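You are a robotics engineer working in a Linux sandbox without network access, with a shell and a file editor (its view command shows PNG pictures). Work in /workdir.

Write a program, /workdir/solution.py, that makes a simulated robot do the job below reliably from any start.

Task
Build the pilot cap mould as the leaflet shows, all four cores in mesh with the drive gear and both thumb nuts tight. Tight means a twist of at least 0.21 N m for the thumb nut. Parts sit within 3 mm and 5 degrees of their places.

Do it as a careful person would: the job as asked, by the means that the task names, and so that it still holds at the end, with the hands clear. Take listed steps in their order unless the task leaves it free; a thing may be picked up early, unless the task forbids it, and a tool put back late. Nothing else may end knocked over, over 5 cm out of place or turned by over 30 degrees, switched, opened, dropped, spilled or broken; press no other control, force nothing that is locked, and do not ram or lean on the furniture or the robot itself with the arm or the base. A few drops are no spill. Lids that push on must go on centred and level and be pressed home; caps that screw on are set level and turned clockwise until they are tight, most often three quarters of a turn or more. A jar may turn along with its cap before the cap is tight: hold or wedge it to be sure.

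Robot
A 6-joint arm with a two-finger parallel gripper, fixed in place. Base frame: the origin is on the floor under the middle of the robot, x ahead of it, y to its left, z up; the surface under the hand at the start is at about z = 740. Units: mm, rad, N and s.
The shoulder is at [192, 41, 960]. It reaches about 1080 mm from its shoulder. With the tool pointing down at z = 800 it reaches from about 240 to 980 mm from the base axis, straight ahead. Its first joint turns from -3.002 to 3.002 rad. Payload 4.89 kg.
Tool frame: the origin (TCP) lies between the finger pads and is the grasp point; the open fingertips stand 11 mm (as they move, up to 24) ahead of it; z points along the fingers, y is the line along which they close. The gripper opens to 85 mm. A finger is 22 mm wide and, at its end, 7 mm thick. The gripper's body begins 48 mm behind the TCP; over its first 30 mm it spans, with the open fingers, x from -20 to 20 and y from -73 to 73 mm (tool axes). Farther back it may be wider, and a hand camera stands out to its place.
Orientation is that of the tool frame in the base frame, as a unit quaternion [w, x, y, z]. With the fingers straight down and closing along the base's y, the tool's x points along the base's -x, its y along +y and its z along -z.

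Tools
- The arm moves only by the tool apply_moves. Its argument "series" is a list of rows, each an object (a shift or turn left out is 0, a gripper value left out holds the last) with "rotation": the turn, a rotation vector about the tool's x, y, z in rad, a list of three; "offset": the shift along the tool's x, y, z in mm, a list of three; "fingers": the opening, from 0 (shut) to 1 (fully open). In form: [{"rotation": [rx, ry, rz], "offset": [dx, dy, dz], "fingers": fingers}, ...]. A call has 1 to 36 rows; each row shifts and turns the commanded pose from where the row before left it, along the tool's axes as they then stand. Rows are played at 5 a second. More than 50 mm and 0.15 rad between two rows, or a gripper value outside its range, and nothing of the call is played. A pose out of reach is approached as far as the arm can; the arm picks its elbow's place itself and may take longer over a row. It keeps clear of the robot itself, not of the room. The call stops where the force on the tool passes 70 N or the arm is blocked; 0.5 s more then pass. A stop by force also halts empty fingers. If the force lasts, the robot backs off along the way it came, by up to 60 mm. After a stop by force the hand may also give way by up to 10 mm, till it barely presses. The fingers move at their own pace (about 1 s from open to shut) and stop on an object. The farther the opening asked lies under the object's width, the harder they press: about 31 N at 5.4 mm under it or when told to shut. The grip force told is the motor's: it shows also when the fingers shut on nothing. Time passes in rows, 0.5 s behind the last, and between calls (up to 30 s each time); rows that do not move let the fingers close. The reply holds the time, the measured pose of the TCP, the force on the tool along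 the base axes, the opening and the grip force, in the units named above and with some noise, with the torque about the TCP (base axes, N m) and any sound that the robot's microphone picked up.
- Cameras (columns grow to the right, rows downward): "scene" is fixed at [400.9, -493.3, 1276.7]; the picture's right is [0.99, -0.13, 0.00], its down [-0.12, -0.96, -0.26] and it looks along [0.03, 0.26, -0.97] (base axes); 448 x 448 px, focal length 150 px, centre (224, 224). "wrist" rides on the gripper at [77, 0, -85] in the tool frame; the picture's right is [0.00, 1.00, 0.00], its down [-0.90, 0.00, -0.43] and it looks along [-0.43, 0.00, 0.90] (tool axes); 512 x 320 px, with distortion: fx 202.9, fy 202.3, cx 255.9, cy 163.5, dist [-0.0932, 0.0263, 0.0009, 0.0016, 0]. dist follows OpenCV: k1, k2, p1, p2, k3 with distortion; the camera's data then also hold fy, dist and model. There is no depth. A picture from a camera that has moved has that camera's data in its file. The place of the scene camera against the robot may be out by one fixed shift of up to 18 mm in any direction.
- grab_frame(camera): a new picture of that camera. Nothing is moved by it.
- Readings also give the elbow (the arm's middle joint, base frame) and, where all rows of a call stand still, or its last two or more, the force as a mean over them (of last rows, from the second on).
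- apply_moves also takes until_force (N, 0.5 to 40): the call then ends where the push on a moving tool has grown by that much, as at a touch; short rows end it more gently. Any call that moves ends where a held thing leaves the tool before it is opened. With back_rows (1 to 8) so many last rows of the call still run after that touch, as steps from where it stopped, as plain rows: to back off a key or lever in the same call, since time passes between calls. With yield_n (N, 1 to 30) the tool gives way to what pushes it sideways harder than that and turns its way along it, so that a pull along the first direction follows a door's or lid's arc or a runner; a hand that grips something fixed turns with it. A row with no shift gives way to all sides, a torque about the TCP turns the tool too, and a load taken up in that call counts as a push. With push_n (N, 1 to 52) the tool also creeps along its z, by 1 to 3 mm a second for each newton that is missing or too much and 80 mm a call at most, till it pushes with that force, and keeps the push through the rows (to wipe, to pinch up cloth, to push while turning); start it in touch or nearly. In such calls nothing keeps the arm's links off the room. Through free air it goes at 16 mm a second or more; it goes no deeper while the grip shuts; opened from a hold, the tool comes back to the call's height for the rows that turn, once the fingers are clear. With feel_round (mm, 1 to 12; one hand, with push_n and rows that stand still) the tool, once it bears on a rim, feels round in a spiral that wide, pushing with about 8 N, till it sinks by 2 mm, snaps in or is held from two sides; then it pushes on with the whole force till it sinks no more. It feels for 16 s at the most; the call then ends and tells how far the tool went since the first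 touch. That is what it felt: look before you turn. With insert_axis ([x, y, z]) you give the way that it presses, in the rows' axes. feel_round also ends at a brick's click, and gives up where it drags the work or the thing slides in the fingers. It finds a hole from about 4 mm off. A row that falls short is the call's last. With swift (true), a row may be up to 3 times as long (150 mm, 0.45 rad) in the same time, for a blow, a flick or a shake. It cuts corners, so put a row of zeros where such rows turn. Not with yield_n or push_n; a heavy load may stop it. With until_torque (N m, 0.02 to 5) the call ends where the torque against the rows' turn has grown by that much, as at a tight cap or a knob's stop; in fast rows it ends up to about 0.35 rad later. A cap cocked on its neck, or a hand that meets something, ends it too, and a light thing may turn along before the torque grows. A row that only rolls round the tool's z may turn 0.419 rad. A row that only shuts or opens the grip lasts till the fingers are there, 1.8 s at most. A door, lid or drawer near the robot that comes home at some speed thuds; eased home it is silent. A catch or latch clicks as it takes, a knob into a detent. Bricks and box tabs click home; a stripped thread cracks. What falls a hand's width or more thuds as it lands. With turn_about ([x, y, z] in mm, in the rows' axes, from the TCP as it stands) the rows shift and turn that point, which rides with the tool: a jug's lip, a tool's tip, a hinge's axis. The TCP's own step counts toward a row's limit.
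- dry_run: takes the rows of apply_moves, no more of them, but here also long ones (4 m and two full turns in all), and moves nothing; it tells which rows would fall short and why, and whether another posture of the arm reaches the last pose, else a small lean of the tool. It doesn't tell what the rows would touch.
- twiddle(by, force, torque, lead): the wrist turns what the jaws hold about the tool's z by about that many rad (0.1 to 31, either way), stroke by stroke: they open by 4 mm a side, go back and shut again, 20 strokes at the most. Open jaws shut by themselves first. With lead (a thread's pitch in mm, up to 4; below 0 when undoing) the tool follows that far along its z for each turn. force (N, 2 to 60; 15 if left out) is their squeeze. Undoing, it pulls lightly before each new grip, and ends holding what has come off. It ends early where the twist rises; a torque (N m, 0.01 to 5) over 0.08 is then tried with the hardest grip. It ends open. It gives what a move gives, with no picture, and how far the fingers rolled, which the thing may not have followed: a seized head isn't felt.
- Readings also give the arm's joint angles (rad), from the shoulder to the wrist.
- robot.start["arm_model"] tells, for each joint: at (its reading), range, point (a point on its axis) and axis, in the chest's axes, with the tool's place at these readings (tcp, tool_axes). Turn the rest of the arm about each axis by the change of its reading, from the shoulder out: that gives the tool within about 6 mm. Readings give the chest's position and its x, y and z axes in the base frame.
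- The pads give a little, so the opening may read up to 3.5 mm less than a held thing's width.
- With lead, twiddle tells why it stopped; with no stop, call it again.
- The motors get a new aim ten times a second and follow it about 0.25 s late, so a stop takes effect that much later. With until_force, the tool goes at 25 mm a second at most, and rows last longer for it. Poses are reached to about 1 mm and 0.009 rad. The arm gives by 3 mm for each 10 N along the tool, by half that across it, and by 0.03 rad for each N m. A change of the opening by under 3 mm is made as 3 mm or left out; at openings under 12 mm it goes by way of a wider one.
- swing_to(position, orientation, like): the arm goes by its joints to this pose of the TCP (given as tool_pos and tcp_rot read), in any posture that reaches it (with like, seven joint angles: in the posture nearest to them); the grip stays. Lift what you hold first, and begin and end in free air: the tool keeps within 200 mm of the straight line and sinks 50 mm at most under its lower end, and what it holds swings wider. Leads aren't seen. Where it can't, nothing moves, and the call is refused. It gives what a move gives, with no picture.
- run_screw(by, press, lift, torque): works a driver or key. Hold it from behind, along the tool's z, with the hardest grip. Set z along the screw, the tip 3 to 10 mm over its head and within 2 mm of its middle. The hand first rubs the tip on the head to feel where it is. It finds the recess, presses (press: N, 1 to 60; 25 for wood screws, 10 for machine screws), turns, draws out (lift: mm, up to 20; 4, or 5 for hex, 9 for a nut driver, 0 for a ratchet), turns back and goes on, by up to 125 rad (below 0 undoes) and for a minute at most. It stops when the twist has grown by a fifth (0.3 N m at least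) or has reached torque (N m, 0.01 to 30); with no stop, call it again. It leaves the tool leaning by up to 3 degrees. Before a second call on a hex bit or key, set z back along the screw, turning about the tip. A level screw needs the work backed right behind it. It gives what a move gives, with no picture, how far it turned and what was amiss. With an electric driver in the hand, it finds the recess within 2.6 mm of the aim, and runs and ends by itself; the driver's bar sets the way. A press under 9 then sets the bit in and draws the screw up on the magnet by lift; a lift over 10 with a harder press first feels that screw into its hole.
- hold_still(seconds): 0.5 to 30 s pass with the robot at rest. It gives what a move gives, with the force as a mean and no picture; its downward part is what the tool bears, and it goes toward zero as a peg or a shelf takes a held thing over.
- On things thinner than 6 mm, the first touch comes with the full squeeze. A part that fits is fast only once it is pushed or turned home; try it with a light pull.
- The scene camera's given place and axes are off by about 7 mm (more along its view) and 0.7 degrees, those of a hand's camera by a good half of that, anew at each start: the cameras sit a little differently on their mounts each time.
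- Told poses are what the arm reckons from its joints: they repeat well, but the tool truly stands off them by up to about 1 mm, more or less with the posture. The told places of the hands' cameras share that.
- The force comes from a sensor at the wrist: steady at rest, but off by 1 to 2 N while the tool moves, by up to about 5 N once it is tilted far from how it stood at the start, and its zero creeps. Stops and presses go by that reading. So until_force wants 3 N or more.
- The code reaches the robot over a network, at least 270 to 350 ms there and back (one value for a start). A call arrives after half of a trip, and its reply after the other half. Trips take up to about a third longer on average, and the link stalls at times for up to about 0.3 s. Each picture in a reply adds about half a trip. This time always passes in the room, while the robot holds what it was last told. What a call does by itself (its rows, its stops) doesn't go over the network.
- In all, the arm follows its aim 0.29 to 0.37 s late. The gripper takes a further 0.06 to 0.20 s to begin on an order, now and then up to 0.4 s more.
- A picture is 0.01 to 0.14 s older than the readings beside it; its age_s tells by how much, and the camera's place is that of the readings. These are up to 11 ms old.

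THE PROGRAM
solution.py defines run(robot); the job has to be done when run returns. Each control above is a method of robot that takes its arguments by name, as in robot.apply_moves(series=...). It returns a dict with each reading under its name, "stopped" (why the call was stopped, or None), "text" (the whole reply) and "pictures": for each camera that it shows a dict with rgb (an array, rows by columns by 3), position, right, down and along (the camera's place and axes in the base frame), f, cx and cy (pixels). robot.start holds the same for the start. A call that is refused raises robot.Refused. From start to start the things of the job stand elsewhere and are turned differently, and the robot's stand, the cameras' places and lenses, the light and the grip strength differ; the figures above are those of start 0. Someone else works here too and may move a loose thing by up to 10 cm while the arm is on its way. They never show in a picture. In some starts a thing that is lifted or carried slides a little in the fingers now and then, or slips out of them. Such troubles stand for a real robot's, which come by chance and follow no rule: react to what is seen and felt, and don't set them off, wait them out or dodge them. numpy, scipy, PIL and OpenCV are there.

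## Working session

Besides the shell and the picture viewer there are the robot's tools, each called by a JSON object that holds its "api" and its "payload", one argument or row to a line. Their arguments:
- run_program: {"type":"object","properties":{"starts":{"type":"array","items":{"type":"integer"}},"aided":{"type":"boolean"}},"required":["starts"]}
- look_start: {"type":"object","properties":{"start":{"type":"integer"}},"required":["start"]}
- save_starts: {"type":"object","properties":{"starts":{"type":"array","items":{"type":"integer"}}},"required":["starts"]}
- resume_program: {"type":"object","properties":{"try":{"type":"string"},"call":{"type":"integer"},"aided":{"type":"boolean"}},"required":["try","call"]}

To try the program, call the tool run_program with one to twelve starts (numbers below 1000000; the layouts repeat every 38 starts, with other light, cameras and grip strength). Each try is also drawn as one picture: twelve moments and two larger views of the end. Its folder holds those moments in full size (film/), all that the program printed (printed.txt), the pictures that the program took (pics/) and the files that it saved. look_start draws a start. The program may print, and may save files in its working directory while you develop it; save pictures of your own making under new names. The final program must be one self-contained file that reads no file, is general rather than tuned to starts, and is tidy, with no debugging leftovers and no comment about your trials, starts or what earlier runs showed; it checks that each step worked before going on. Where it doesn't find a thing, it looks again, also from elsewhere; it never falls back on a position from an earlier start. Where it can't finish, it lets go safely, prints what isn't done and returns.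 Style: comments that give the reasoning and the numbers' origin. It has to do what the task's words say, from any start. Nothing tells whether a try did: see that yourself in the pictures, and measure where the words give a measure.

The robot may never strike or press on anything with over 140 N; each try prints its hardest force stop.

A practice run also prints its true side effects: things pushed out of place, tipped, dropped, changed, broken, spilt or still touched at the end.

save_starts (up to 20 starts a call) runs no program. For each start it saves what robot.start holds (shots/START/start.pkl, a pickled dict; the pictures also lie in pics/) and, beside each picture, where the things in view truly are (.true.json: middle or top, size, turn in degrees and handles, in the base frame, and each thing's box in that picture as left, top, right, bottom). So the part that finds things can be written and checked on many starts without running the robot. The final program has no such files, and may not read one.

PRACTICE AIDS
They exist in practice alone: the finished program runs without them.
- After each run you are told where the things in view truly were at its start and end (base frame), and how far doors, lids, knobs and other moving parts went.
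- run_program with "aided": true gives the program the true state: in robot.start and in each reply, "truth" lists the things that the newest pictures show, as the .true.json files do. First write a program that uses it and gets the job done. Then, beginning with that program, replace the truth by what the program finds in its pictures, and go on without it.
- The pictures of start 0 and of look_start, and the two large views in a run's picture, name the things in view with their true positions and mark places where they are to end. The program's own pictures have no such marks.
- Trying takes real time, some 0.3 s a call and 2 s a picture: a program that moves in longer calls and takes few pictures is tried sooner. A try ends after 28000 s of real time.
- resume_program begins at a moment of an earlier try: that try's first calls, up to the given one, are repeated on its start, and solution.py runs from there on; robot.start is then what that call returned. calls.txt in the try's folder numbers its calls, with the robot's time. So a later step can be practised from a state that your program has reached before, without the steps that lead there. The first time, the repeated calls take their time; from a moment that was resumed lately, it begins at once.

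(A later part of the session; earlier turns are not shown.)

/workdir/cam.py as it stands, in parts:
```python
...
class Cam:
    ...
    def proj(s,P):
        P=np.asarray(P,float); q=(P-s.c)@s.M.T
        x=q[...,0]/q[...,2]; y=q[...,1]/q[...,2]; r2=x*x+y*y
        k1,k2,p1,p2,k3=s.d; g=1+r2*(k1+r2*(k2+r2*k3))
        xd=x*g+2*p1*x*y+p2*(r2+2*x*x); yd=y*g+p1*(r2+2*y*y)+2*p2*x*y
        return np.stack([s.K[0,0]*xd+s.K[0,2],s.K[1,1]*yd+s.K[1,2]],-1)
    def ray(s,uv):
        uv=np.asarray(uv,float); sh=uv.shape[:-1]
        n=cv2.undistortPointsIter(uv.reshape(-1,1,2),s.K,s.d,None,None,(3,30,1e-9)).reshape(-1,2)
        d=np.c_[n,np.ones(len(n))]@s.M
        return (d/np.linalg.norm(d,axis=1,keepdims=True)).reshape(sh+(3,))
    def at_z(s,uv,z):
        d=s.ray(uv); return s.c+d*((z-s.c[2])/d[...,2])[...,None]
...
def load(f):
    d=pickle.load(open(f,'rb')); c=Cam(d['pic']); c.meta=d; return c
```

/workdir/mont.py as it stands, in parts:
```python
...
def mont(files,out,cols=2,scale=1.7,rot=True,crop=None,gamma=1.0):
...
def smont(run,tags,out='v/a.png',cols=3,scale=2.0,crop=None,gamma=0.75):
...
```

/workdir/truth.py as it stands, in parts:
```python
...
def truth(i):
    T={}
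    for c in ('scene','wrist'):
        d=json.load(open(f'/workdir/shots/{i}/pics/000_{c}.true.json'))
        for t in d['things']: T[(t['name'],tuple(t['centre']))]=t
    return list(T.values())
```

```bash
cd /workdir && cat cam.py mosaic.py mont.py truth.py st.py; cat solution.py; ls runs runs/008_start0 runs/010_start0 shots/0 shots/0/pics
```

```text
import numpy as np, cv2, pickle
class Cam:
    def __init__(s,pic):
        s.rgb=pic['rgb']; s.c=np.array(pic['position'],float)
        M=np.array([pic['right'],pic['down'],pic['along']],float)
        u,_,vt=np.linalg.svd(M); s.M=u@vt
        s.K=np.array([[pic['f'],0,pic['cx']],[0,pic.get('fy',pic['f']),pic['cy']],[0,0,1.]])
        s.d=np.array(pic.get('dist',np.zeros(5)),float)
    def proj(s,P):
        P=np.asarray(P,float); q=(P-s.c)@s.M.T
        x=q[...,0]/q[...,2]; y=q[...,1]/q[...,2]; r2=x*x+y*y
        k1,k2,p1,p2,k3=s.d; g=1+r2*(k1+r2*(k2+r2*k3))
        xd=x*g+2*p1*x*y+p2*(r2+2*x*x); yd=y*g+p1*(r2+2*y*y)+2*p2*x*y
        return np.stack([s.K[0,0]*xd+s.K[0,2],s.K[1,1]*yd+s.K[1,2]],-1)
    def ray(s,uv):
        uv=np.asarray(uv,float); sh=uv.shape[:-1]
        n=cv2.undistortPointsIter(uv.reshape(-1,1,2),s.K,s.d,None,None,(3,30,1e-9)).reshape(-1,2)
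        d=np.c_[n,np.ones(len(n))]@s.M
        return (d/np.linalg.norm(d,axis=1,keepdims=True)).reshape(sh+(3,))
    def at_z(s,uv,z):
        d=s.ray(uv); return s.c+d*((z-s.c[2])/d[...,2])[...,None]
def tri(obs):
    A=np.zeros((3,3));b=np.zeros(3)
    for c,uv in obs:
        d=c.ray(uv);Pm=np.eye(3)-np.outer(d,d);A+=Pm;b+=Pm@c.c
    P=np.linalg.solve(A,b)
    return P,[np.round(c.proj(P)-uv,1) for c,uv in obs]
def load(f):
    d=pickle.load(open(f,'rb')); c=Cam(d['pic']); c.meta=d; return c
from cam import *
def fingermask(c):
    m=np.ones(c.rgb.shape[:2],np.uint8)
    for s in (1,-1):
        P=np.array([[256+s*62,190],[256+s*90,190],[256+s*180,245],[256+s*260,290],[256+s*260,330],[256,330],[256,295],[256+s*62,295]])
        cv2.fillPoly(m,[P.astype(np.int32)],0)
    return m
def mosaic(shots,z=745,res=2.0,x=(200,1200),y=(-1050,500)):
    X,Y=np.meshgrid(np.arange(x[1],x[0],-res),np.arange(y[1],y[0],-res),indexing='ij')
    P=np.stack([X,Y,np.full_like(X,z)],-1); out=np.zeros(X.shape+(3,),np.uint8); best=np.zeros(X.shape)
    for s in shots:
        c=Cam(s['pic']); uv=c.proj(P).astype(np.float32); d=P-c.c; n=np.linalg.norm(d,axis=-1)
        ok=cv2.remap(fingermask(c),uv[...,0],uv[...,1],cv2.INTER_NEAREST)*((d@c.M[2])/n>0.5)
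        w=ok*(-d[...,2]/n)**3/n
        im=cv2.remap(c.rgb,uv[...,0],uv[...,1],cv2.INTER_CUBIC)
        out[w>best]=im[w>best]; best=np.maximum(best,w)
    return out
import sys,pickle,numpy as np,cv2
def mont(files,out,cols=2,scale=1.7,rot=True,crop=None,gamma=1.0):
    P=[]
    for f in files:
        im=pickle.load(open(f,'rb'))['pic']['rgb'] if f.endswith('pkl') else cv2.imread(f)[...,::-1]
        if rot: im=im[::-1,::-1]
        if crop: im=im[crop[1]:crop[3],crop[0]:crop[2]]
        P.append(im)
    while len(P)%cols: P.append(P[0]*0)
    im=np.vstack([np.hstack(P[cols*r:cols*r+cols]) for r in range(len(P)//cols)])
    im=(255*(im/255.)**gamma).astype(np.uint8)
    cv2.imwrite(out,cv2.resize(im[...,::-1],None,fx=scale,fy=scale,interpolation=cv2.INTER_CUBIC))
def smont(run,tags,out='v/a.png',cols=3,scale=2.0,crop=None,gamma=0.75):
    S=pickle.load(open(f'runs/{run}/shots.pkl','rb')); P=[]
    for t in tags:
        for s in ([S[t]] if isinstance(t,int) else [s for s in S if s['tag']==t]):
            im=s['pic']['rgb']
            if crop: im=im[crop[1]:crop[3],crop[0]:crop[2]]
            im=cv2.resize((255*(im/255.)**gamma).astype(np.uint8),None,fx=scale,fy=scale,interpolation=cv2.INTER_CUBIC)
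            cv2.putText(im,str(t)+(' '+s['tag'] if isinstance(t,int) else ''),(4,14),0,0.5,(255,0,0),1); P.append(im)
    while len(P)%cols: P.append(P[0]*0)
    cv2.imwrite(out,np.vstack([np.hstack(P[cols*r:cols*r+cols]) for r in range(len(P)//cols)])[...,::-1])
import json,numpy as np
def truth(i):
    T={}
    for c in ('scene','wrist'):
        d=json.load(open(f'/workdir/shots/{i}/pics/000_{c}.true.json'))
        for t in d['things']: T[(t['name'],tuple(t['centre']))]=t
    return list(T.values())
from mosaic import *
from truth import *
import sys
for i in (1, 2, 9, 13, 14, 17, 19, 21, 23, 29, 31, 37):
    S=pickle.load(open(f'runs/007_start{i}/shots.pkl','rb')); T=truth(i)
    D={}
    for s in S:
        c=Cam(s['pic']); im=c.rgb.astype(np.float32)
        up=im[:190].reshape(-1,3); g=up[(up[:,1]>1.12*up[:,0])&(up[:,1]>1.05*up[:,2])]
        tab=np.median(g,0); D.setdefault('tab',[]).append(tab)
        for t in T:
            k=t['name'].split()[-1]
            if k not in('bush','nut','spacer','core','gear','plate') or (t['tilt'] and k!='plate'): continue
            r={'bush':11.5,'nut':9,'spacer':8.5,'core':3,'gear':17,'plate':55}[k]; z=t['foot_top_z'][1] if k not in('gear','plate') else t['centre'][2]-(1 if k=='gear' else 9)
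            a=np.arange(12)*np.pi/6; P=np.c_[t['centre'][0]+r*np.cos(a),t['centre'][1]+r*np.sin(a),np.full(12,z)]
            uv=c.proj(P)
            if ((P-c.c)@c.M[2]).min()<100 or uv[:,0].min()<60 or uv[:,0].max()>450 or uv[:,1].min()<5 or uv[:,1].max()>190: continue
            D.setdefault(k,[]).append(np.median(im[uv[:,1].round().astype(int),uv[:,0].round().astype(int)],0)/tab*[90,125,100])
    tb=np.array(D['tab']); print(i,'tab',np.median(tb,0),'G range',tb[:,1].min(),tb[:,1].max(),'R/G %.2f %.2f B/G %.2f %.2f'%((tb[:,0]/tb[:,1]).min(),(tb[:,0]/tb[:,1]).max(),(tb[:,2]/tb[:,1]).min(),(tb[:,2]/tb[:,1]).max()))
    if i in(1,14,21,31):
      for k in D:
        if k!='tab':
            v=np.array(D[k]); o=np.argsort(v.sum(1)); print('    ',k,[v[o[j]].round().astype(int).tolist() for j in (0,len(o)//2,-1)])
import numpy as np, time, pickle, cv2
from scipy.spatial.transform import Rotation
UP=np.array([0,0,1.]); DOWN=np.diag([-1.,1.,-1.])
SHOULDER=np.array([60.,0,960])
def rot(v): return Rotation.from_rotvec(v).as_matrix()
def rotvec(R): return Rotation.from_matrix(R).as_rotvec()
def unit(v): return v/np.linalg.norm(v)
def wrap(a): return (a+np.pi)%(2*np.pi)-np.pi
def q2R(q): return Rotation.from_quat([q[1],q[2],q[3],q[0]]).as_matrix()
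def heading(a): return np.array([np.cos(a),np.sin(a),0.])
def attitude(yaw,lean=(0,0)):
    return rot([lean[1],-lean[0],0])@rot([0,0,yaw])@DOWN
def yaw_lean(R):
    z=R[:,2]; s=np.hypot(z[0],z[1]); lean=z[:2]*(np.arctan2(s,-z[2])/s if s>1e-9 else 1)
    M=rot([-lean[1],lean[0],0])@R@DOWN
    return np.arctan2(M[1,0],M[0,0]),lean
def joints(p,R):
    z=R[:,2]; W=p-242*z-SHOULDER; r=np.hypot(W[0],W[1])
    if r<150: return None
    q1=np.arctan2(W[1],W[0])-np.arcsin(133.5/r); e=heading(q1); n=heading(q1+np.pi/2)
    a=unit(np.cross(z,n)); W1=W-100*a; r,h=W1@e,W1[2]
    c=(r*r+h*h-425**2-392**2)/(2*425*392)
    if abs(c)>1: return None
    q3=np.arccos(c); q2=np.arctan2(r,h)-np.arctan2(392*np.sin(q3),425+392*c)
    return np.array([q1,q2,q3,q2+q3+np.pi/2-np.arctan2(a@e,a[2]),np.arccos(z@n),np.arctan2(np.cross(-a,R[:,0])@z,-a@R[:,0])])
def azimuth(p): return np.arctan2(p[1],p[0]-60)
class Hand:
    def __init__(s,robot):
        s.robot=robot; s.read(robot.start); s.sync(); s.shots=[]
    def read(s,r):
        s.r=r; s.p=np.array(r['tool_pos'],float); s.R=q2R(r['tcp_rot']); s.w=r['opening']; return r
    def sync(s): s.cp,s.cR=s.p.copy(),s.R.copy()
    def leg(s,p0,R0,p1,R1,step):
        def roll(p,R):
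            y,l=yaw_lean(R); W=p-242*R[:,2]-SHOULDER
            q1=np.arctan2(W[1],W[0])-np.arcsin(min(1,133.5/np.hypot(W[0],W[1])))
            return q1+wrap(y-q1),l
        (y0,l0),(y1,l1)=roll(p0,R0),roll(p1,R1)
        n=int(max(1,np.ceil(np.linalg.norm(p1-p0)/step),np.ceil(np.hypot(y1-y0,np.linalg.norm(l1-l0))/0.135)))
        return [(p0+(p1-p0)*t,attitude(y0+(y1-y0)*t,l0+(l1-l0)*t)) for t in np.arange(1,n+1)/n]
    def play(s,poses,fingers=None,**kw):
        while poses:
            rows=[];p,R=s.cp,s.cR; p0=p
            for p1,R1 in poses[:36]:
                rows.append(dict(offset=(R.T@(p1-p)).tolist(),rotation=rotvec(R.T@R1).tolist())); p,R=p1,R1
            if fingers is not None: rows[0]['fingers']=float(fingers)
            r=s.read(s.robot.apply_moves(series=rows,**kw)); poses=poses[36:]
            if r['stopped'] or np.linalg.norm(s.p-p)>8:
                d=p-p0
                s.sync(); return False
            s.cp,s.cR=p,R
        return True
    def go(s,*way,step=45,still=1,fingers=None,**kw):
        poses=[];p,R=s.cp,s.cR
        for p1,R1 in way:
            p1=np.array(p1,float); R1=R if R1 is None else R1
            poses+=s.leg(p,R,p1,R1,step); p,R=p1,R1
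        return s.play(poses+[(p,R)]*still,fingers,**kw)
    def snap(s,tag=''):
        r=s.robot.grab_frame(camera='wrist')
        d=dict(pic=dict(r['pictures']['wrist']),p=s.p,R=s.R,truth=r.get('truth'),opening=s.w,tag=tag)
        s.shots.append(d); return d
    def dump(s): pickle.dump(s.shots,open('shots.pkl','wb'))
LOG=open('log.txt','w')
def log(*a): print(*a,file=LOG,flush=True)
def tip(w): return 11+np.sqrt(57.5**2-(37-(85.4-w)/2)**2)-44.2
def brief(tag,h):
    r=h.r; log(tag,r['t'],r['tool_pos'],np.round(np.degrees(yaw_lean(h.R)[0]),1),'F',r.get('mean force') or r['force'],'T',r['ft_torque'],'w',r['opening'],r['grasp_force'],r['stopped'],[l for l in r['text'].split('\n') if l.split(':')[0] not in ('t','tool_pos','tcp_rot','force','mean force','ft_torque','opening','grasp_force','joint angles','elbow','chest position','chest axes',"joints allow a turn about the tool's z of") and l!=r['stopped']])
def settle(h):
    h.cp=h.cp+0.7*(h.p-h.cp); h.cR=h.cR@rot(0.7*rotvec(h.cR.T@h.R))
def pick(h,xy,ztip,w,yaw=0,name=''):
    R=attitude(yaw); z=ztip+tip(w)
    h.go((np.r_[h.cp[:2],max(h.cp[2],900)],None),(np.r_[xy,900],R),(np.r_[xy,z+60],R),fingers=min(1,(w+22)/85),still=2); settle(h)
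    h.snap(name+'_hover')
    h.go((np.r_[xy,z],R),step=15,still=2); brief(name+' down',h)
    h.go((h.cp,None),fingers=0,still=3); brief(name+' grip',h)
    h.snap(name+'_grip')
    h.go((np.r_[xy,950],R),step=25,still=2); brief(name+' up',h)
    h.snap(name+'_up')
def over(h,xy,z,yaw=0,name=''):
    R=attitude(yaw)
    h.go((np.r_[xy,950],R),(np.r_[xy,z+20],R),step=35,still=2); settle(h)
    h.go((np.r_[xy,z],R),step=5,still=2); settle(h); brief(name+' over',h); h.snap(name+'_over')
def down(h,z,f=8,name=''):
    ok=h.go((np.r_[h.cp[:2],z],None),step=2.5,still=0,until_force=f); brief(name+' in',h); return ok
def release(h,w,name=''):
    h.go((h.cp,None),fingers=(w+10)/85,still=2); brief(name+' open',h)
    h.go((np.r_[h.cp[:2],900],None),step=20); d=h.snap(name+'_done')
    log([ (t['name'],t['centre'],t['tilt'],t['yaw'],t['foot_top_z']) for t in d['truth'] or [] if np.hypot(*(np.array(t['centre'][:2])-h.p[:2]))<12])
def feel(h,f=10,r=3):
    h.read(h.robot.apply_moves(series=[{}]*5,push_n=f,feel_round=r)); h.sync(); brief('feel',h)
def nut(h,tag):
    d=h.snap(tag); log([(t['centre'],t['yaw'],t['tilt'],t['foot_top_z']) for t in d['truth'] if 'nut' in t['name']])
def run(robot):
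    h=Hand(robot); C=np.array([615.1,-249.5])
    try:
        for k,(xy,to) in enumerate([((486,-390),(0,82)),((507,-286),(0,-82))]):
            n='nut%d'%k; z=744+tip(28)
            pick(h,xy,744,28,name=n,yaw=0)
            over(h,C+to,z+85+3,name=n); down(h,z+72,f=5,name=n); nut(h,'touch')
            if k==0:
                for i in range(4):
                    h.read(robot.twiddle(by=12.5,force=20,torque=0.3,lead=1.25)); h.sync(); brief('twiddle',h); nut(h,'tw')
            else:
                for i in range(2):
                    h.read(robot.apply_moves(series=[{'rotation':[0,0,0.2]}]*6+[{}]*2,push_n=5,until_torque=0.3)); h.sync(); brief('turn',h); nut(h,'turn')
                for i in range(2):
                    h.read(robot.twiddle(by=31,force=20,torque=0.3,lead=1.25)); h.sync(); brief('twiddle',h); nut(h,'tw')
                h.go((h.cp,None),fingers=0,still=3); brief('grip',h)
                for i in range(8):
                    h.read(robot.apply_moves(series=[{'rotation':[0,0,0.02]},{},{}])); brief('turn',h)
                    if abs(h.r['ft_torque'][2])>0.33: break
                h.sync(); nut(h,'end')
            release(h,28,n)
    finally: h.dump()
runs:
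002_start1
004_start0
005_start0
006_start0
007_start1
007_start13
007_start14
007_start17
007_start19
007_start2
007_start21
007_start23
007_start29
007_start31
007_start37
007_start9
008_start0
009_start0
010_start0

runs/008_start0:
calls.txt
film
film.png
log.txt
pics
printed.txt
shots.pkl
solution.py

runs/010_start0:
calls.txt
film
film.png
log.txt
pics
printed.txt
shots.pkl
solution.py

shots/0:
pics
start.pkl

shots/0/pics:
000_scene.json
000_scene.png
000_scene.true.json
000_wrist.json
000_wrist.png
000_wrist.true.json
```

```bash
cd /workdir && python3 -c "
from mont import *
smont('007_start31',list(range(0,18,2))[:9],cols=3,scale=1.25,gamma=0.85)
"; python3 -c "
import json
print(json.load(open('/workdir/shots/0/pics/000_wrist.json')))
from truth import *
for t in truth(31): print(t)
"
```

```text
{'position': [248.2, -402.4, 1167.5], 'right': [-0.0006, 1.0, -0.0011], 'down': [0.9029, 0.001, 0.4298], 'along': [0.4298, -0.0007, -0.9029], 'f': 202.9, 'cx': 255.9, 'cy': 163.5, 'fy': 202.3, 'dist': [-0.0932, 0.0263, 0.0009, 0.0016, 0], 'model': 'radial', 'age_s': 0.021}
{'name': 'bronze bush', 'centre': [680.0, -405.0, 754.0], 'size': [30.0, 30.0, 28.0], 'yaw': -165.0, 'tilt': 0, 'foot_top_z': [740.0, 768.0], 'box': [168, 173, 183, 188]}
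{'name': 'geared core', 'centre': [728.0, -327.0, 759.0], 'size': [39.0, 40.0, 80.0], 'yaw': 84.0, 'tilt': 101, 'foot_top_z': [727.0, 791.0], 'box': [202, 185, 219, 212]}
{'name': 'bronze bush', 'centre': [507.0, -95.0, 754.0], 'size': [30.0, 30.0, 28.0], 'yaw': 87.0, 'tilt': 0, 'foot_top_z': [740.0, 768.0], 'box': [309, 99, 326, 115]}
{'name': 'geared core', 'centre': [847.0, -107.0, 780.0], 'size': [39.0, 40.0, 80.0], 'yaw': 160.0, 'tilt': 0, 'foot_top_z': [740.0, 820.0], 'box': [289, 228, 305, 255]}
{'name': 'bronze bush', 'centre': [429.0, -342.0, 754.0], 'size': [30.0, 30.0, 28.0], 'yaw': 2.0, 'tilt': 0, 'foot_top_z': [740.0, 768.0], 'box': [178, 55, 197, 74]}
{'name': 'geared core', 'centre': [538.0, 47.0, 780.0], 'size': [39.0, 40.0, 80.0], 'yaw': 58.0, 'tilt': 0, 'foot_top_z': [740.0, 820.0], 'box': [373, 114, 404, 137]}
{'name': 'bronze bush', 'centre': [886.0, -193.0, 754.0], 'size': [30.0, 30.0, 28.0], 'yaw': 148.0, 'tilt': 0, 'foot_top_z': [740.0, 768.0], 'box': [259, 237, 269, 250]}
{'name': 'geared core', 'centre': [616.0, -238.0, 772.0], 'size': [39.0, 40.0, 80.0], 'yaw': 22.0, 'tilt': 49, 'foot_top_z': [726.0, 819.0], 'box': [231, 148, 263, 169]}
{'name': 'drive gear', 'centre': [750.0, -433.0, 753.0], 'size': [54.0, 54.0, 26.0], 'yaw': 72.0, 'tilt': 0, 'foot_top_z': [740.0, 766.0], 'box': [161, 192, 183, 204]}
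{'name': 'guide pillar', 'centre': [598.0, -190.0, 796.0], 'size': [16.0, 16.0, 100.0], 'yaw': -89.0, 'tilt': 0, 'foot_top_z': [746.0, 846.0], 'box': [264, 146, 275, 170]}
{'name': 'black spacer', 'centre': [481.0, -642.0, 759.0], 'size': [24.0, 24.0, 38.0], 'yaw': 84.0, 'tilt': 0, 'foot_top_z': [740.0, 778.0], 'box': [37, 90, 65, 104]}
{'name': 'guide pillar', 'centre': [662.0, -188.0, 796.0], 'size': [16.0, 16.0, 100.0], 'yaw': -89.0, 'tilt': 0, 'foot_top_z': [746.0, 846.0], 'box': [264, 173, 274, 199]}
{'name': 'black spacer', 'centre': [373.0, -805.0, 759.0], 'size': [24.0, 24.0, 38.0], 'yaw': 92.0, 'tilt': 0, 'foot_top_z': [740.0, 778.0]}
{'name': 'stripper plate', 'centre': [684.0, -805.0, 776.0], 'size': [196.0, 128.0, 37.0], 'yaw': 77.0, 'tilt': 0, 'foot_top_z': [757.0, 795.0], 'box': [-8, 154, 69, 210]}
{'name': 'thumb nut', 'centre': [393.0, -690.0, 748.0], 'size': [28.0, 28.0, 16.0], 'yaw': 159.0, 'tilt': 0, 'foot_top_z': [740.0, 756.0], 'box': [-4, 39, 22, 58]}
{'name': 'thumb nut', 'centre': [531.0, -842.0, 748.0], 'size': [28.0, 28.0, 16.0], 'yaw': 163.0, 'tilt': 0, 'foot_top_z': [740.0, 756.0]}
```

View /workdir/v/a.png

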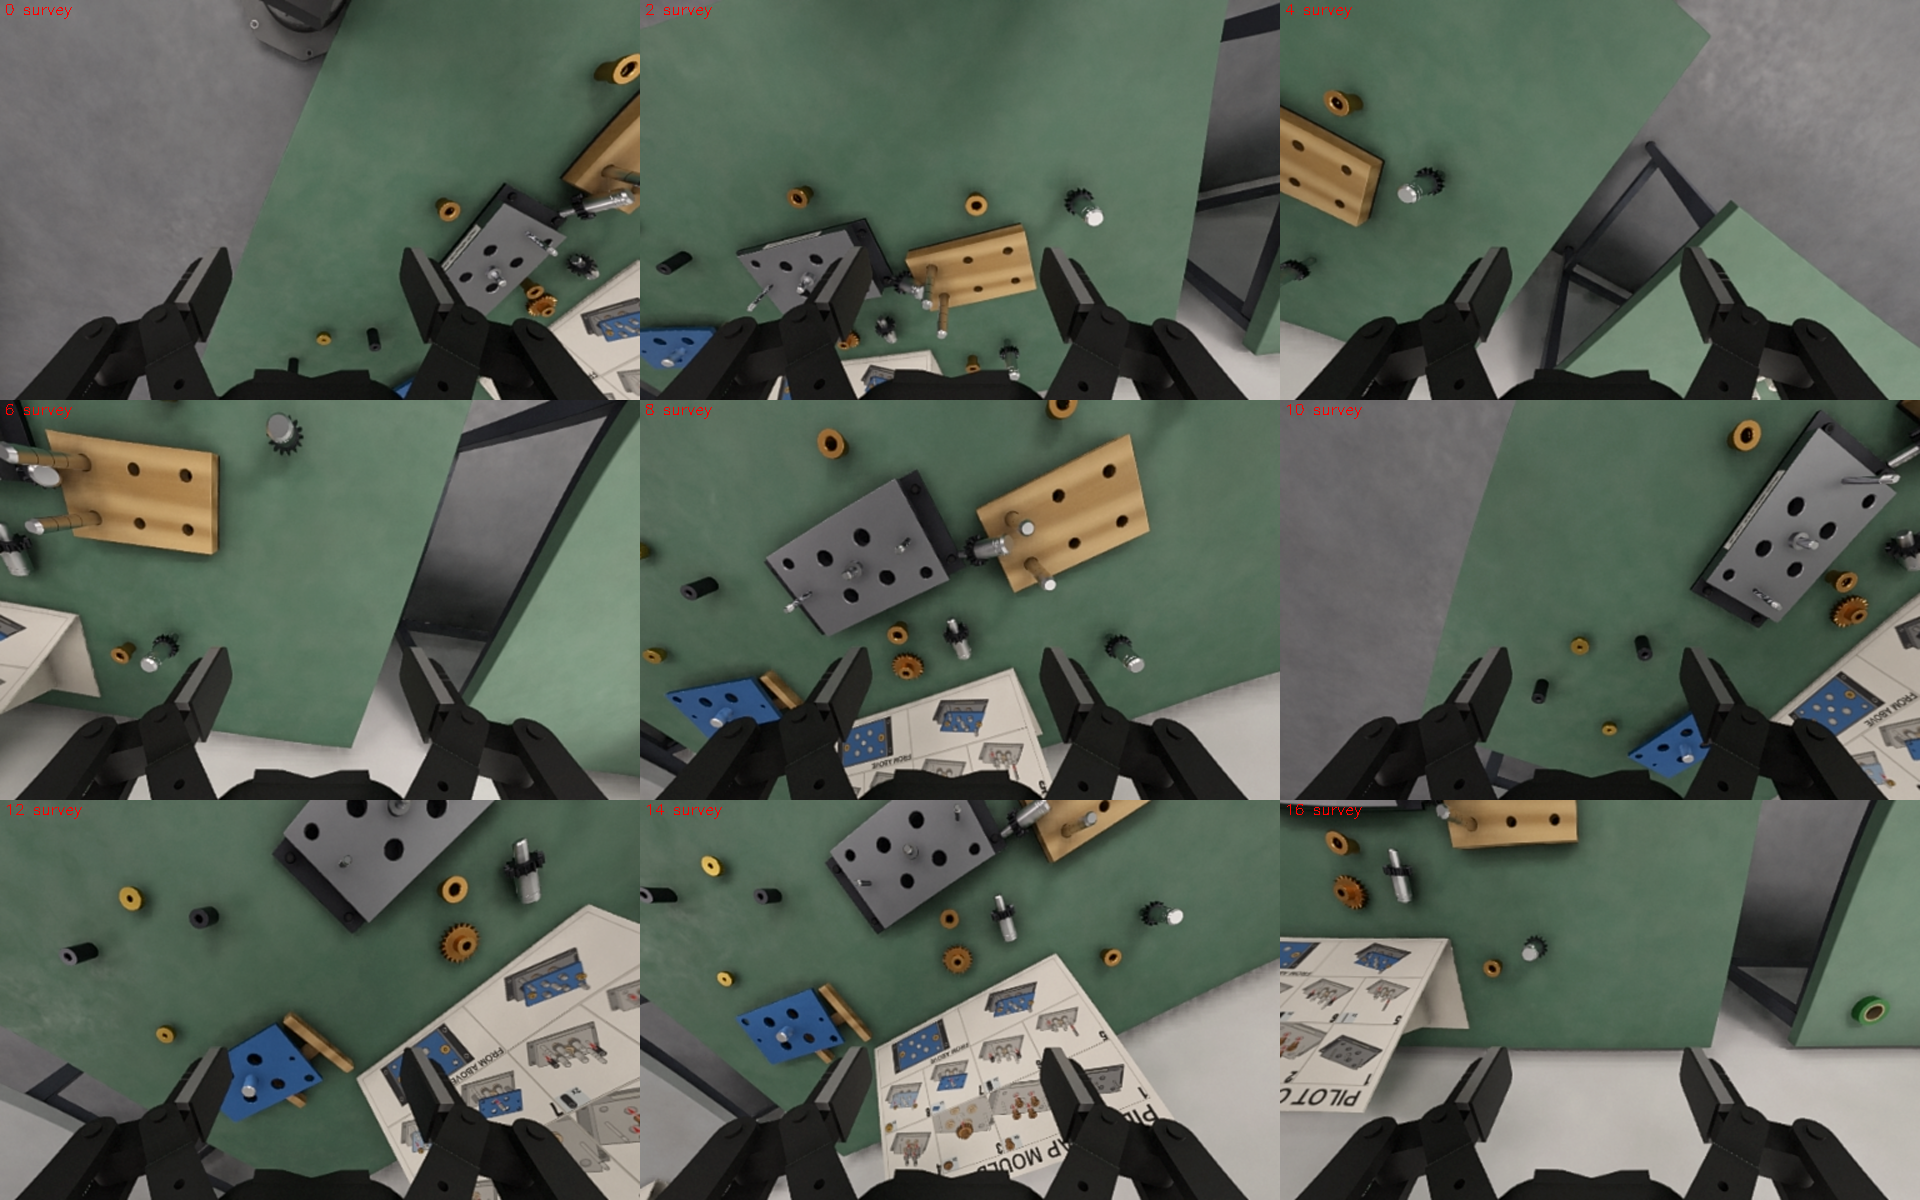

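```bash
cd /workdir && cat > t_cal.py <<'EOF'
import numpy as np, cv2, pickle, sys
from scipy.optimize import least_squares
from scipy.spatial.transform import Rotation
from scipy.ndimage import map_coordinates
from cam import Cam
def rot(v): return Rotation.from_rotvec(v).as_matrix()
HOLES=np.array([[30.05,30.05,11.3],[30.05,-30.05,11.3],[-30.05,30.05,11.3],[-30.05,-30.05,11.3],[48,82,8.3],[-48,-82,8.3]])
def corrected(pic,th):
    c=Cam(pic); c.c=c.c+th[3:6]@c.M; c.M=rot(th[:3]/1000)@c.M
    c.K[0,0]*=1+th[6]/100; c.K[1,1]*=1+th[6]/100; c.K[0,2]+=th[7]; c.K[1,2]+=th[8]; c.d=c.d.copy(); c.d[0]+=th[9]/100
    return c
def holes(c):
    g=cv2.GaussianBlur(c.rgb.astype(np.float32),(0,0),0.7); l=g.mean(2)
    cl=cv2.morphologyEx(l,cv2.MORPH_CLOSE,cv2.getStructuringElement(cv2.MORPH_ELLIPSE,(41,41)))
    m=(l<0.6*cl).astype(np.uint8); out=[]
    for k in cv2.findContours(m,cv2.RETR_LIST,cv2.CHAIN_APPROX_NONE)[0]:
        if not 12<=len(k)<=160: continue
        P=c.at_z(k[:,0].astype(float),768)[:,:2]; ctr=(P.max(0)+P.min(0))/2; r=np.linalg.norm(P-ctr,axis=1)
        if 5.5<r.mean()<14 and r.std()<0.13*r.mean(): out.append((ctr,r.mean(),k[:,0].mean(0)))
    return out
def pattern(H):
    best=None
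    if len(H)<5: return None
    C=np.array([h[0][0]+1j*h[0][1] for h in H]); T=HOLES[:,0]+1j*HOLES[:,1]
    for a in C:
        for b in C:
            s=(b-a)/(T[1]-T[0])
            if abs(abs(s)-1)>0.15: continue
            for turn in (1,1j):
                mid=a-s*T[0]; P=mid+s*turn*T; d=np.abs(P[:,None]-C); n=(d.min(1)<9)
                sc=n.sum()-d.min(1)[n].mean()/20
                if n.sum()>=5 and (best is None or sc>best[0]): best=(sc,mid,s*turn,n,d.argmin(1))
    return best
for i in (1,2,9,13,14,17,19,21,23,29,31,37):
    S=pickle.load(open(f'runs/007_start{i}/shots.pkl','rb')); obs=[]; mids=[]
    for s in S:
        c=Cam(s['pic']); H=holes(c); b=pattern(H)
        if b is None: continue
        sc,mid,t,n,idx=b
        if t.real<0: n=n[[3,2,1,0,5,4]]; idx=idx[[3,2,1,0,5,4]]; t=-t
        mids.append((mid.real,mid.imag,np.angle(t),abs(t))); obs.append((s['pic'],np.where(n)[0],np.array([H[j][2] for j in idx[n]])))
    mids=np.array(mids); m=np.median(mids,0)
    obs=[o for o,q in zip(obs,mids) if np.hypot(*(q[:2]-m[:2]))<40]
    def res(x):
        r=[]
        for pic,k,uv in obs:
            c=corrected(pic,x[3:]); P=np.c_[HOLES[k,:2]@rot([0,0,x[2]])[:2,:2].T+x[:2],np.full(len(k),768)]
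            r.append((c.proj(P)-uv).ravel()/0.4)
        return np.r_[np.concatenate(r),x[3:]/[10,10,10,5,5,10,4,3,3,1]]
    f=least_squares(res,np.r_[m[:3],np.zeros(10)],loss='soft_l1')
    print(i,len(mids),len(obs),'scale %.3f'%m[3],'f',S[0]['pic']['f'],np.round(f.x[:2],1),'yaw %.2f'%np.degrees(f.x[2]),np.round(f.x[3:],1),'rms %.2f'%(0.4*np.sqrt((f.fun[:-10]**2).mean())))
EOF
python3 t_cal.py
```

```text
1 8 6 scale 1.002 f 202.9 [ 615.3 -250.2] yaw 0.02 [-3.3  4.   3.4 -1.7 -0.3 -2.4  0.  -1.5  1.6  0.1] rms 0.19
2 6 4 scale 1.002 f 202.9 [ 563.7 -250.7] yaw -0.09 [ 0.4  1.3 -3.8 -0.1 -0.6 -1.5  0.   0.2 -0.6  0.1] rms 0.21
9 7 7 scale 1.007 f 202.9 [ 665.1 -299.8] yaw 0.08 [ 1.2 -5.6 -2.6 -0.5  1.3 -1.4 -0.1 -0.7  2.1 -0.1] rms 0.18
13 11 7 scale 1.004 f 202.9 [ 763.1 -151. ] yaw 0.06 [ 4.3 -1.   1.4 -5.3  6.2  3.  -0.4  0.   1.5  0. ] rms 0.18
14 7 7 scale 0.970 f 202.9 [ 613.8 -350. ] yaw -0.02 [  7.7   7.3  -2.7   1.4   4.6 -11.8  -0.5  -0.1   3.   -0. ] rms 0.17
17 9 7 scale 1.001 f 202.9 [ 613.5 -348.9] yaw 0.12 [ 6.9  0.6  5.6 -3.   2.6  2.1 -0.7 -0.5  1.8 -0. ] rms 0.17
19 8 8 scale 1.009 f 202.9 [ 714.9 -301.1] yaw -0.07 [-0.  -2.8 -5.  -3.  -0.1  1.3 -0.4 -0.3  0.3  0.2] rms 0.19
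21 7 5 scale 1.021 f 202.9 [ 563.  -346.7] yaw 0.21 [-0.5  4.1 -2.2 -2.5  0.9  8.2 -0.8 -1.7  1.1  0. ] rms 0.17
23 9 7 scale 1.003 f 202.9 [ 613.2 -399.3] yaw 0.05 [-1.3 -3.2  0.9  0.4  1.6 -0.3 -0.2 -0.6  1.7 -0.1] rms 0.16
29 5 5 scale 1.009 f 202.9 [ 564.  -348.4] yaw 0.06 [-5.1 -3.3  3.9 -0.2  3.7  3.8 -0.7 -0.9  1.6  0. ] rms 0.18
31 7 7 scale 0.991 f 202.9 [ 564.  -400.7] yaw -0.07 [ 0.9  2.6 -1.7  3.1  2.9 -4.1 -0.5  0.2  1.1  0. ] rms 0.19
37 8 5 scale 1.035 f 202.9 [ 564.4 -348.9] yaw 0.19 [-5.5 -3.4 -0.2 -1.1  0.3  7.2  0.1 -1.7  2.7  0.1] rms 0.20
```

```bash
cd /workdir
python3 - <<'EOF'
import pickle,glob,numpy as np
for i in (1,2,9,13,14,17,19,21,23,29,31,37):
    S=pickle.load(open(f'runs/007_start{i}/shots.pkl','rb')); T={}
    for s in S:
        for t in s['truth']:
            if t['name'] in('core holder','plate rest','leaflet','stripper plate') or t['name'] not in ('bronze bush','geared core','drive gear','guide pillar','black spacer','thumb nut'): T[t['name']]=t
    print(i,' | '.join('%s %s %s y%d t%d'%(k[:9],[int(v) for v in t['centre']],[int(v) for v in t['size']] if i==1 else '',t['yaw'],t['tilt']) for k,t in sorted(T.items())))
EOF
cat > t_cls.py <<'EOF'
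import numpy as np,cv2,pickle
def ramp(v,a,b): return np.clip((v-a)/(b-a),0,1)
def classes(rgb,tab):
    im=cv2.GaussianBlur(rgb.astype(np.float32),(0,0),0.6)*(np.array([90,125,100])/tab).astype(np.float32)
    R,G,B=im[...,0],im[...,1],im[...,2]; L=im.mean(2); S=L+12
    blue=ramp((B-G)/S,0.08,0.24); warm=ramp((R-B)/S,0.16,0.36)*ramp((R-G)/S,-0.2,-0.05)
    green=ramp((G-R)/S,0.10,0.20)*(1-blue)
    rest=np.clip(1-blue-warm-green,0,1); light=ramp(L,45,75)
    return np.dstack([green,warm,blue,rest*(1-light),rest*light])
P=[]
for i,j in((31,8),(14,9),(21,12),(13,8),(2,12),(29,9)):
    S=pickle.load(open(f'runs/007_start{i}/shots.pkl','rb'))
    px=np.concatenate([s['pic']['rgb'][:190:4,::4].reshape(-1,3) for s in S]).astype(float); tab=np.median(px[(px[:,1]>1.12*px[:,0])&(px[:,1]>1.05*px[:,2])],0)
    c=classes(S[j]['pic']['rgb'],tab)
    P.append(np.hstack([S[j]['pic']['rgb'][:270],(c[:270]@np.array([[0,150,0],[255,150,0],[0,0,255],[0,0,0],[255,255,255]])).clip(0,255).astype(np.uint8)]))
cv2.imwrite('v/a.png',np.vstack([np.hstack(P[2*r:2*r+2]) for r in range(3)])[...,::-1])
EOF
python3 t_cls.py
```

```text
1 core hold [701, 54, 754] [190, 120, 28] y-97 t0 | leaflet [966, -149, 873] [420, 193, 265] y-77 t0 | plate res [729, -577, 749] [132, 140, 18] y-89 t0 | stripper  [706, -473, 776] [196, 128, 37] y-100 t1
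2 core hold [661, 57, 754]  y-84 t0 | leaflet [927, -196, 873]  y-96 t0 | plate res [756, -569, 749]  y-109 t0 | stripper  [678, -655, 771]  y65 t8
9 core hold [792, 27, 754]  y-87 t0 | leaflet [921, -310, 873]  y-81 t0 | stripper  [799, -699, 774]  y147 t7
13 core hold [836, 145, 754]  y-94 t0 | plate res [905, -450, 749]  y-90 t0 | stripper  [607, -455, 766]  y139 t7
14 leaflet [966, -454, 873]  y-87 t0 | plate res [628, -675, 749]  y-69 t0 | stripper  [680, -747, 773]  y-149 t11
17 core hold [734, -55, 754]  y-97 t0 | leaflet [938, -332, 873]  y-85 t0 | plate res [789, -655, 749]  y-92 t0 | stripper  [684, -645, 776]  y135 t1
19 core hold [848, -12, 754]  y-83 t0 | plate res [899, -602, 749]  y-85 t0 | stripper  [874, -639, 776]  y153 t0
21 core hold [615, -85, 754]  y-70 t0 | leaflet [879, -343, 873]  y-89 t0 | plate res [721, -684, 749]  y-98 t0 | stripper  [721, -684, 776]  y-98 t0
23 stripper  [733, -658, 776]  y95 t0
29 stripper  [738, -769, 773]  y-162 t10
31 stripper  [684, -805, 776]  y77 t0
37 core hold [665, -65, 754]  y-90 t0 | leaflet [910, -276, 873]  y-82 t0 | plate res [720, -703, 749]  y-97 t0 | stripper  [559, -754, 775]  y165 t9
```

View /workdir/v/a.png

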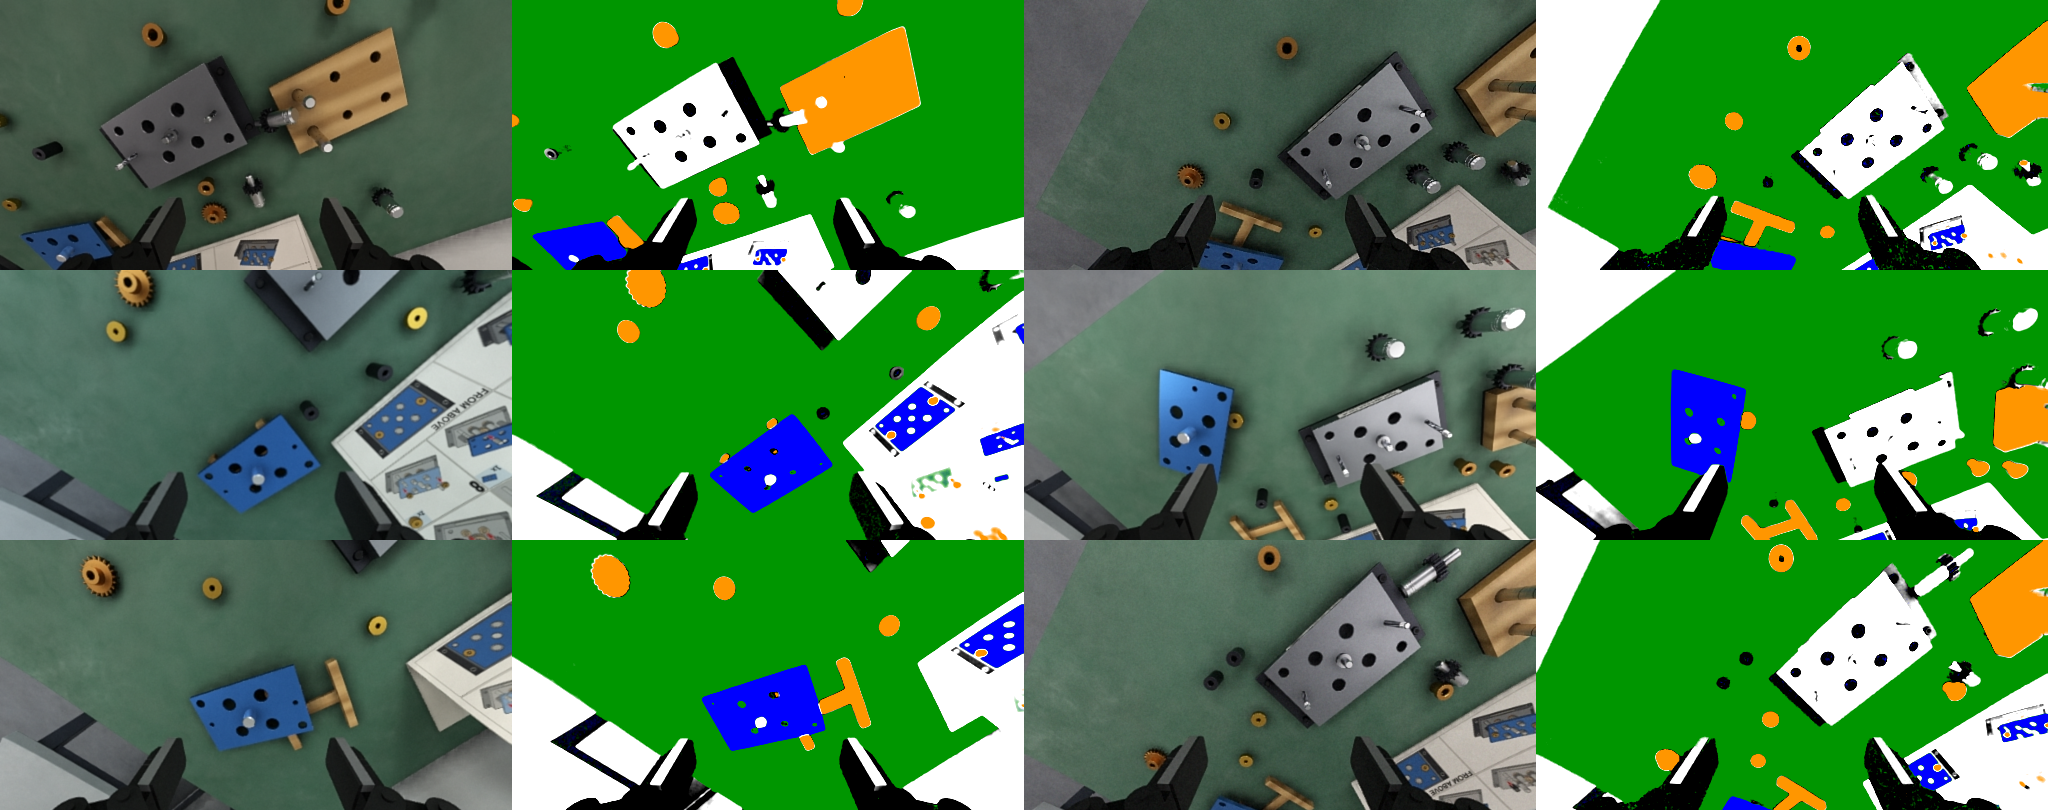

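```bash
cd /workdir && cat > src/a_base.py <<'EOF'
"""Builds the pilot cap mould: bushes, drive gear, cores, pillars, spacers, plate, thumb nuts.

Everything on the table is modelled by a few cylinders and blocks.  The models are fitted to the
hand camera's pictures, and the same models tell which grasps and ways are clear.
Units are mm, rad, N and s, in the base frame unless said otherwise.
"""
from dataclasses import dataclass, field, replace
from functools import lru_cache

import cv2
import numpy as np
from scipy.optimize import least_squares, minimize
from scipy.spatial.transform import Rotation

TABLE = 740.0                   # height of the table top, as the task gives it
UP = np.array([0.0, 0.0, 1.0])


# ---------------------------------------------------------------- small geometry

def rot(vector):
    return cv2.Rodrigues(np.asarray(vector, float))[0]


def rotvec(matrix):
    return Rotation.from_matrix(matrix).as_rotvec()


def norm(v):
    return float(np.linalg.norm(v))


def unit(v):
    return v / norm(v)


def wrap(angle):
    return (angle + np.pi) % (2 * np.pi) - np.pi


def heading(angle):
    return np.array([np.cos(angle), np.sin(angle), 0.0])


def at_height(point, z):
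    return np.array([point[0], point[1], z])


def apart(a, b):
    """Distance as seen from above."""
    return float(np.hypot(a[0] - b[0], a[1] - b[1]))


def ramp(value, low, high):
    return np.clip((value - low) / (high - low), 0, 1)


def turn_onto(a, b):
    """The shortest rotation that takes unit vector a to unit vector b."""
    axis = np.cross(a, b)
    if norm(axis) < 1e-9:
        return np.eye(3) if a @ b > 0 else rot(np.pi * unit(np.cross(a, [0.6, 0.8, 0.01])))
    return rot(unit(axis) * np.arctan2(norm(axis), a @ b))
EOF
cat > src/b_models.py <<'EOF'


# ---------------------------------------------------------------- models of the things

# How well each material agrees with the five colour classes of a pixel:
#                  green warm  blue  dark  light
MATERIALS = {
    'table':      (1.0,  0.0,  0.0,  0.25, 0.0),
    'beyond':     (0.8,  0.3,  0.5,  1.0,  1.0),    # floor and furniture past the table's edge
    'bronze':     (0.0,  1.0,  0.0,  0.4,  0.3),
    'wood':       (0.0,  1.0,  0.0,  0.4,  0.1),
    'black':      (0.1,  0.1,  0.1,  1.0,  0.6),
    'hole':       (0.2,  0.5,  0.1,  1.0,  0.3),
    'chrome':     (0.85, 0.8,  0.8,  0.9,  1.0),    # a flank mirrors whatever is round it
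    'bright':     (0.1,  0.0,  0.0,  0.3,  1.0),    # a chrome end face mirrors the ceiling
    'grey':       (0.0,  0.0,  0.0,  0.5,  1.0),
    'blue':       (0.0,  0.0,  1.0,  0.2,  0.0),
    'gap':        (1.0,  1.0,  0.0,  1.0,  1.0),    # what shows through a hole in the plate
    'paper':      (0.1,  1.0,  1.0,  0.8,  1.0),
}
MATERIAL = {name: i for i, name in enumerate(MATERIALS)}
AGREEMENT = np.array(list(MATERIALS.values()), np.float32)


@dataclass
class Rod:
    """A cylinder along a thing's z axis.  With low == high it is a mark on a face."""
    low: float
    high: float
    radius: float
    material: str
    x: float = 0.0
    y: float = 0.0

    def bounds(self):
        return (np.array([self.x - self.radius, self.y - self.radius, self.low]),
                np.array([self.x + self.radius, self.y + self.radius, self.high]))

    def distance(self, points):
        side = np.hypot(points[..., 0] - self.x, points[..., 1] - self.y) - self.radius
        end = np.maximum(self.low - points[..., 2], points[..., 2] - self.high)
        return np.hypot(np.maximum(side, 0), np.maximum(end, 0)) + np.minimum(np.maximum(side, end), 0)

    def hit(self, eye, ray):
        """For each ray: how far inside the outline it passes, and at what depth it enters."""
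        x, y, dx, dy = eye[0] - self.x, eye[1] - self.y, ray[0], ray[1]
        dz = np.where(np.abs(ray[2]) < 1e-4, np.float32(1e-4), ray[2])
        a, b = (self.low - eye[2]) / dz, (self.high - eye[2]) / dz
        first, last = np.minimum(a, b), np.maximum(a, b)
        flat = dx * dx + dy * dy + 1e-8
        nearest = -(x * dx + y * dy) / flat
        t = np.clip(nearest, first, last)
        off = np.sqrt((x + t * dx) ** 2 + (y + t * dy) ** 2) + 1e-4
        slant = (t - nearest) * flat / (off * dz)       # an end face is seen foreshortened
        half_chord = np.sqrt(np.maximum((self.radius ** 2 - off * off) / flat + (t - nearest) ** 2, 0))
        depth = np.clip(nearest - half_chord, first, last)
        return (self.radius - off) / np.sqrt(1 + slant * slant), depth


@dataclass
class Block:
    """A box in a thing's axes.  With ridge=True it narrows along x to a ridge, like a tent."""
    low: tuple
    high: tuple
    material: str
    ridge: bool = False

    def bounds(self):
        return np.array(self.low, float), np.array(self.high, float)

    def __post_init__(self):
        low, high = self.bounds()
        self.normals, self.offsets = np.vstack([np.eye(3), -np.eye(3)]), np.r_[high, -low]
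        if self.ridge:
            for face, foot in ((0, at_height(high, low[2])), (3, low)):
                self.normals[face] = unit(self.normals[face] * (high - low)[2] + UP * (high - low)[0] / 2)
                self.offsets[face] = self.normals[face] @ foot

    def distance(self, points):
        out = points @ self.normals.T - self.offsets
        return np.sqrt((np.maximum(out, 0) ** 2).sum(-1)) + np.minimum(out.max(-1), 0)

    def hit(self, eye, ray):
        normals = self.normals.astype(np.float32)
        along = normals @ ray
        along[np.abs(along) < 1e-5] = 1e-5
        t = (self.offsets.astype(np.float32)[:, None] - normals @ eye) / along
        enter, leave = np.where(along < 0, t, -1e6).max(0), np.where(along > 0, t, 1e6).min(0)
        return (leave - enter) / 2.5, enter             # the chord grows about that fast at an edge


def slab(half_x, half_y, low, high, material, x=0.0, y=0.0):
    return Block((x - half_x, y - half_y, low), (x + half_x, y + half_y, high), material)


def marks(z, material, places):
    return [Rod(z, z, radius, material, x, y) for x, y, radius in places]


# Sizes are measured on close pictures of the parts.  A thing's origin is the middle of its foot.
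# The cores stand 42.5 mm from the middle: module 2.5 and 20 + 14 teeth.
CORE_SEATS = [(30.05, 30.05), (30.05, -30.05), (-30.05, 30.05), (-30.05, -30.05)]
PILLAR_SEATS = [(48.0, 82.0), (-48.0, -82.0)]
STUDS = [(0.0, 82.0), (0.0, -82.0)]
MOULD_HOLES = [(x, y, 11.3) for x, y in CORE_SEATS] + [(x, y, 8.3) for x, y in PILLAR_SEATS]
PLATE_HOLES = ([(x, y, 14.0) for x, y in CORE_SEATS] + [(x, y, 8.6) for x, y in PILLAR_SEATS]
               + [(x, y, 4.8) for x, y in STUDS])
HOLDER_HOLES = [(x, y, 8.0) for x in (-32.0, 32.0) for y in (-60.0, 0.0, 60.0)]
SHAPES = {
    'bush': [Rod(0, 20, 11, 'bronze'), Rod(20, 28, 15, 'bronze')],
    'gear': [Rod(0, 12, 26, 'bronze'), Rod(12, 26, 12, 'bronze')],
    'core': [Rod(0, 24, 6.5, 'chrome'), Rod(24, 36, 18.5, 'black'), Rod(36, 76, 12.2, 'chrome'),
             Rod(76, 80, 10, 'chrome'), Rod(80.1, 80.1, 10, 'bright')],
    'pillar': [Rod(0, 100, 8, 'chrome'), Rod(100.1, 100.1, 8, 'bright')],
    'spacer': [Rod(0, 38, 12, 'black')],
    'nut': [Rod(0, 16, 14, 'bronze')],
    'plate': [slab(64, 98, 0, 9, 'blue'), *marks(9.1, 'gap', PLATE_HOLES), Rod(9, 37, 11, 'chrome'),
              Rod(37.1, 37.1, 11, 'bright')],
    'mould': [slab(70, 125, 0, 6, 'black'), slab(70, 105, 6, 28, 'grey'), *marks(28.1, 'hole', MOULD_HOLES),
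              Rod(28, 37, 10, 'chrome'), Rod(37, 61, 5, 'chrome'),
              *[Rod(28, 84, 4, 'chrome', x, y) for x, y in STUDS]],
    'holder': [slab(60, 95, 0, 28, 'wood')],
    'rest': [slab(9, 66, 0, 18, 'wood'), slab(70, 9, 0, 18, 'wood', y=-57), slab(70, 9, 0, 18, 'wood', y=57)],
    'leaflet': [Block((-120, -211, 0), (120, 211, 265), 'paper', ridge=True)],
}


@lru_cache(None)
def extent(kind):
    """Middle and radius of a ball round a kind of thing, in its own axes."""
    corners = np.array([solid.bounds() for solid in SHAPES[kind]])
    low, high = corners[:, 0].min(0), corners[:, 1].max(0)
    if all(isinstance(solid, Rod) for solid in SHAPES[kind]):
        return (low + high) / 2, float(np.hypot(high[0], (high - low)[2] / 2))
    return (low + high) / 2, norm(high - low) / 2


@dataclass(eq=False)
class Thing:
    kind: str
    foot: np.ndarray
    axes: np.ndarray = field(default_factory=lambda: np.eye(3))
    fixed: bool = False         # built in, or part of the furniture

    @property
    def axis(self):
        return self.axes[:, 2]

    @property
    def tilt(self):
        return float(np.arccos(np.clip(self.axis[2], -1, 1)))

    @property
    def middle(self):
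        return self.point(extent(self.kind)[0])

    @property
    def reach(self):
        return extent(self.kind)[1]

    def point(self, local):
        return self.foot + np.asarray(local, float) @ self.axes.T

    def moved(self, shift=(0, 0, 0), turn=(0, 0, 0)):
        """A copy, turned about its middle and shifted."""
        spin, middle = rot(turn), self.middle
        return replace(self, foot=middle + shift + spin @ (self.foot - middle), axes=spin @ self.axes)

    def distance(self, points):
        local = (points - self.foot) @ self.axes
        return np.min([s.distance(local) for s in SHAPES[self.kind] if s.low != s.high], axis=0)

    def span(self):
        """Heights of the lowest and the highest point."""
        up, ends = self.axes[2], []
        for solid in SHAPES[self.kind]:
            low, high = solid.bounds()
            half = (high - low) / 2
            if isinstance(solid, Rod):
                size = solid.radius * np.hypot(up[0], up[1]) + half[2] * abs(up[2])
            else:
                size = half @ np.abs(up)
            ends += [up @ (low + half) - size, up @ (low + half) + size]
        return self.foot[2] + min(ends), self.foot[2] + max(ends)

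    def resting(self, z=TABLE):
        """A copy whose lowest point is at that height."""
        return replace(self, foot=self.foot + UP * (z - self.span()[0]))
EOF
cat > t_geo.py <<'EOF'
import numpy as np,pickle,cv2
from cam import *
from mont import mont
import glob
fs=['runs/005_start0/%s.pkl'%n for n in 'core0 core1 core2 gear1 nut1 bush1 plate0 plate1 pillar0'.split()]
mont(fs,'v/a.png',cols=3,scale=2.2,rot=False,crop=(110,20,400,230),gamma=0.8)
EOF
python3 t_geo.py
```

```text
(no output)
```

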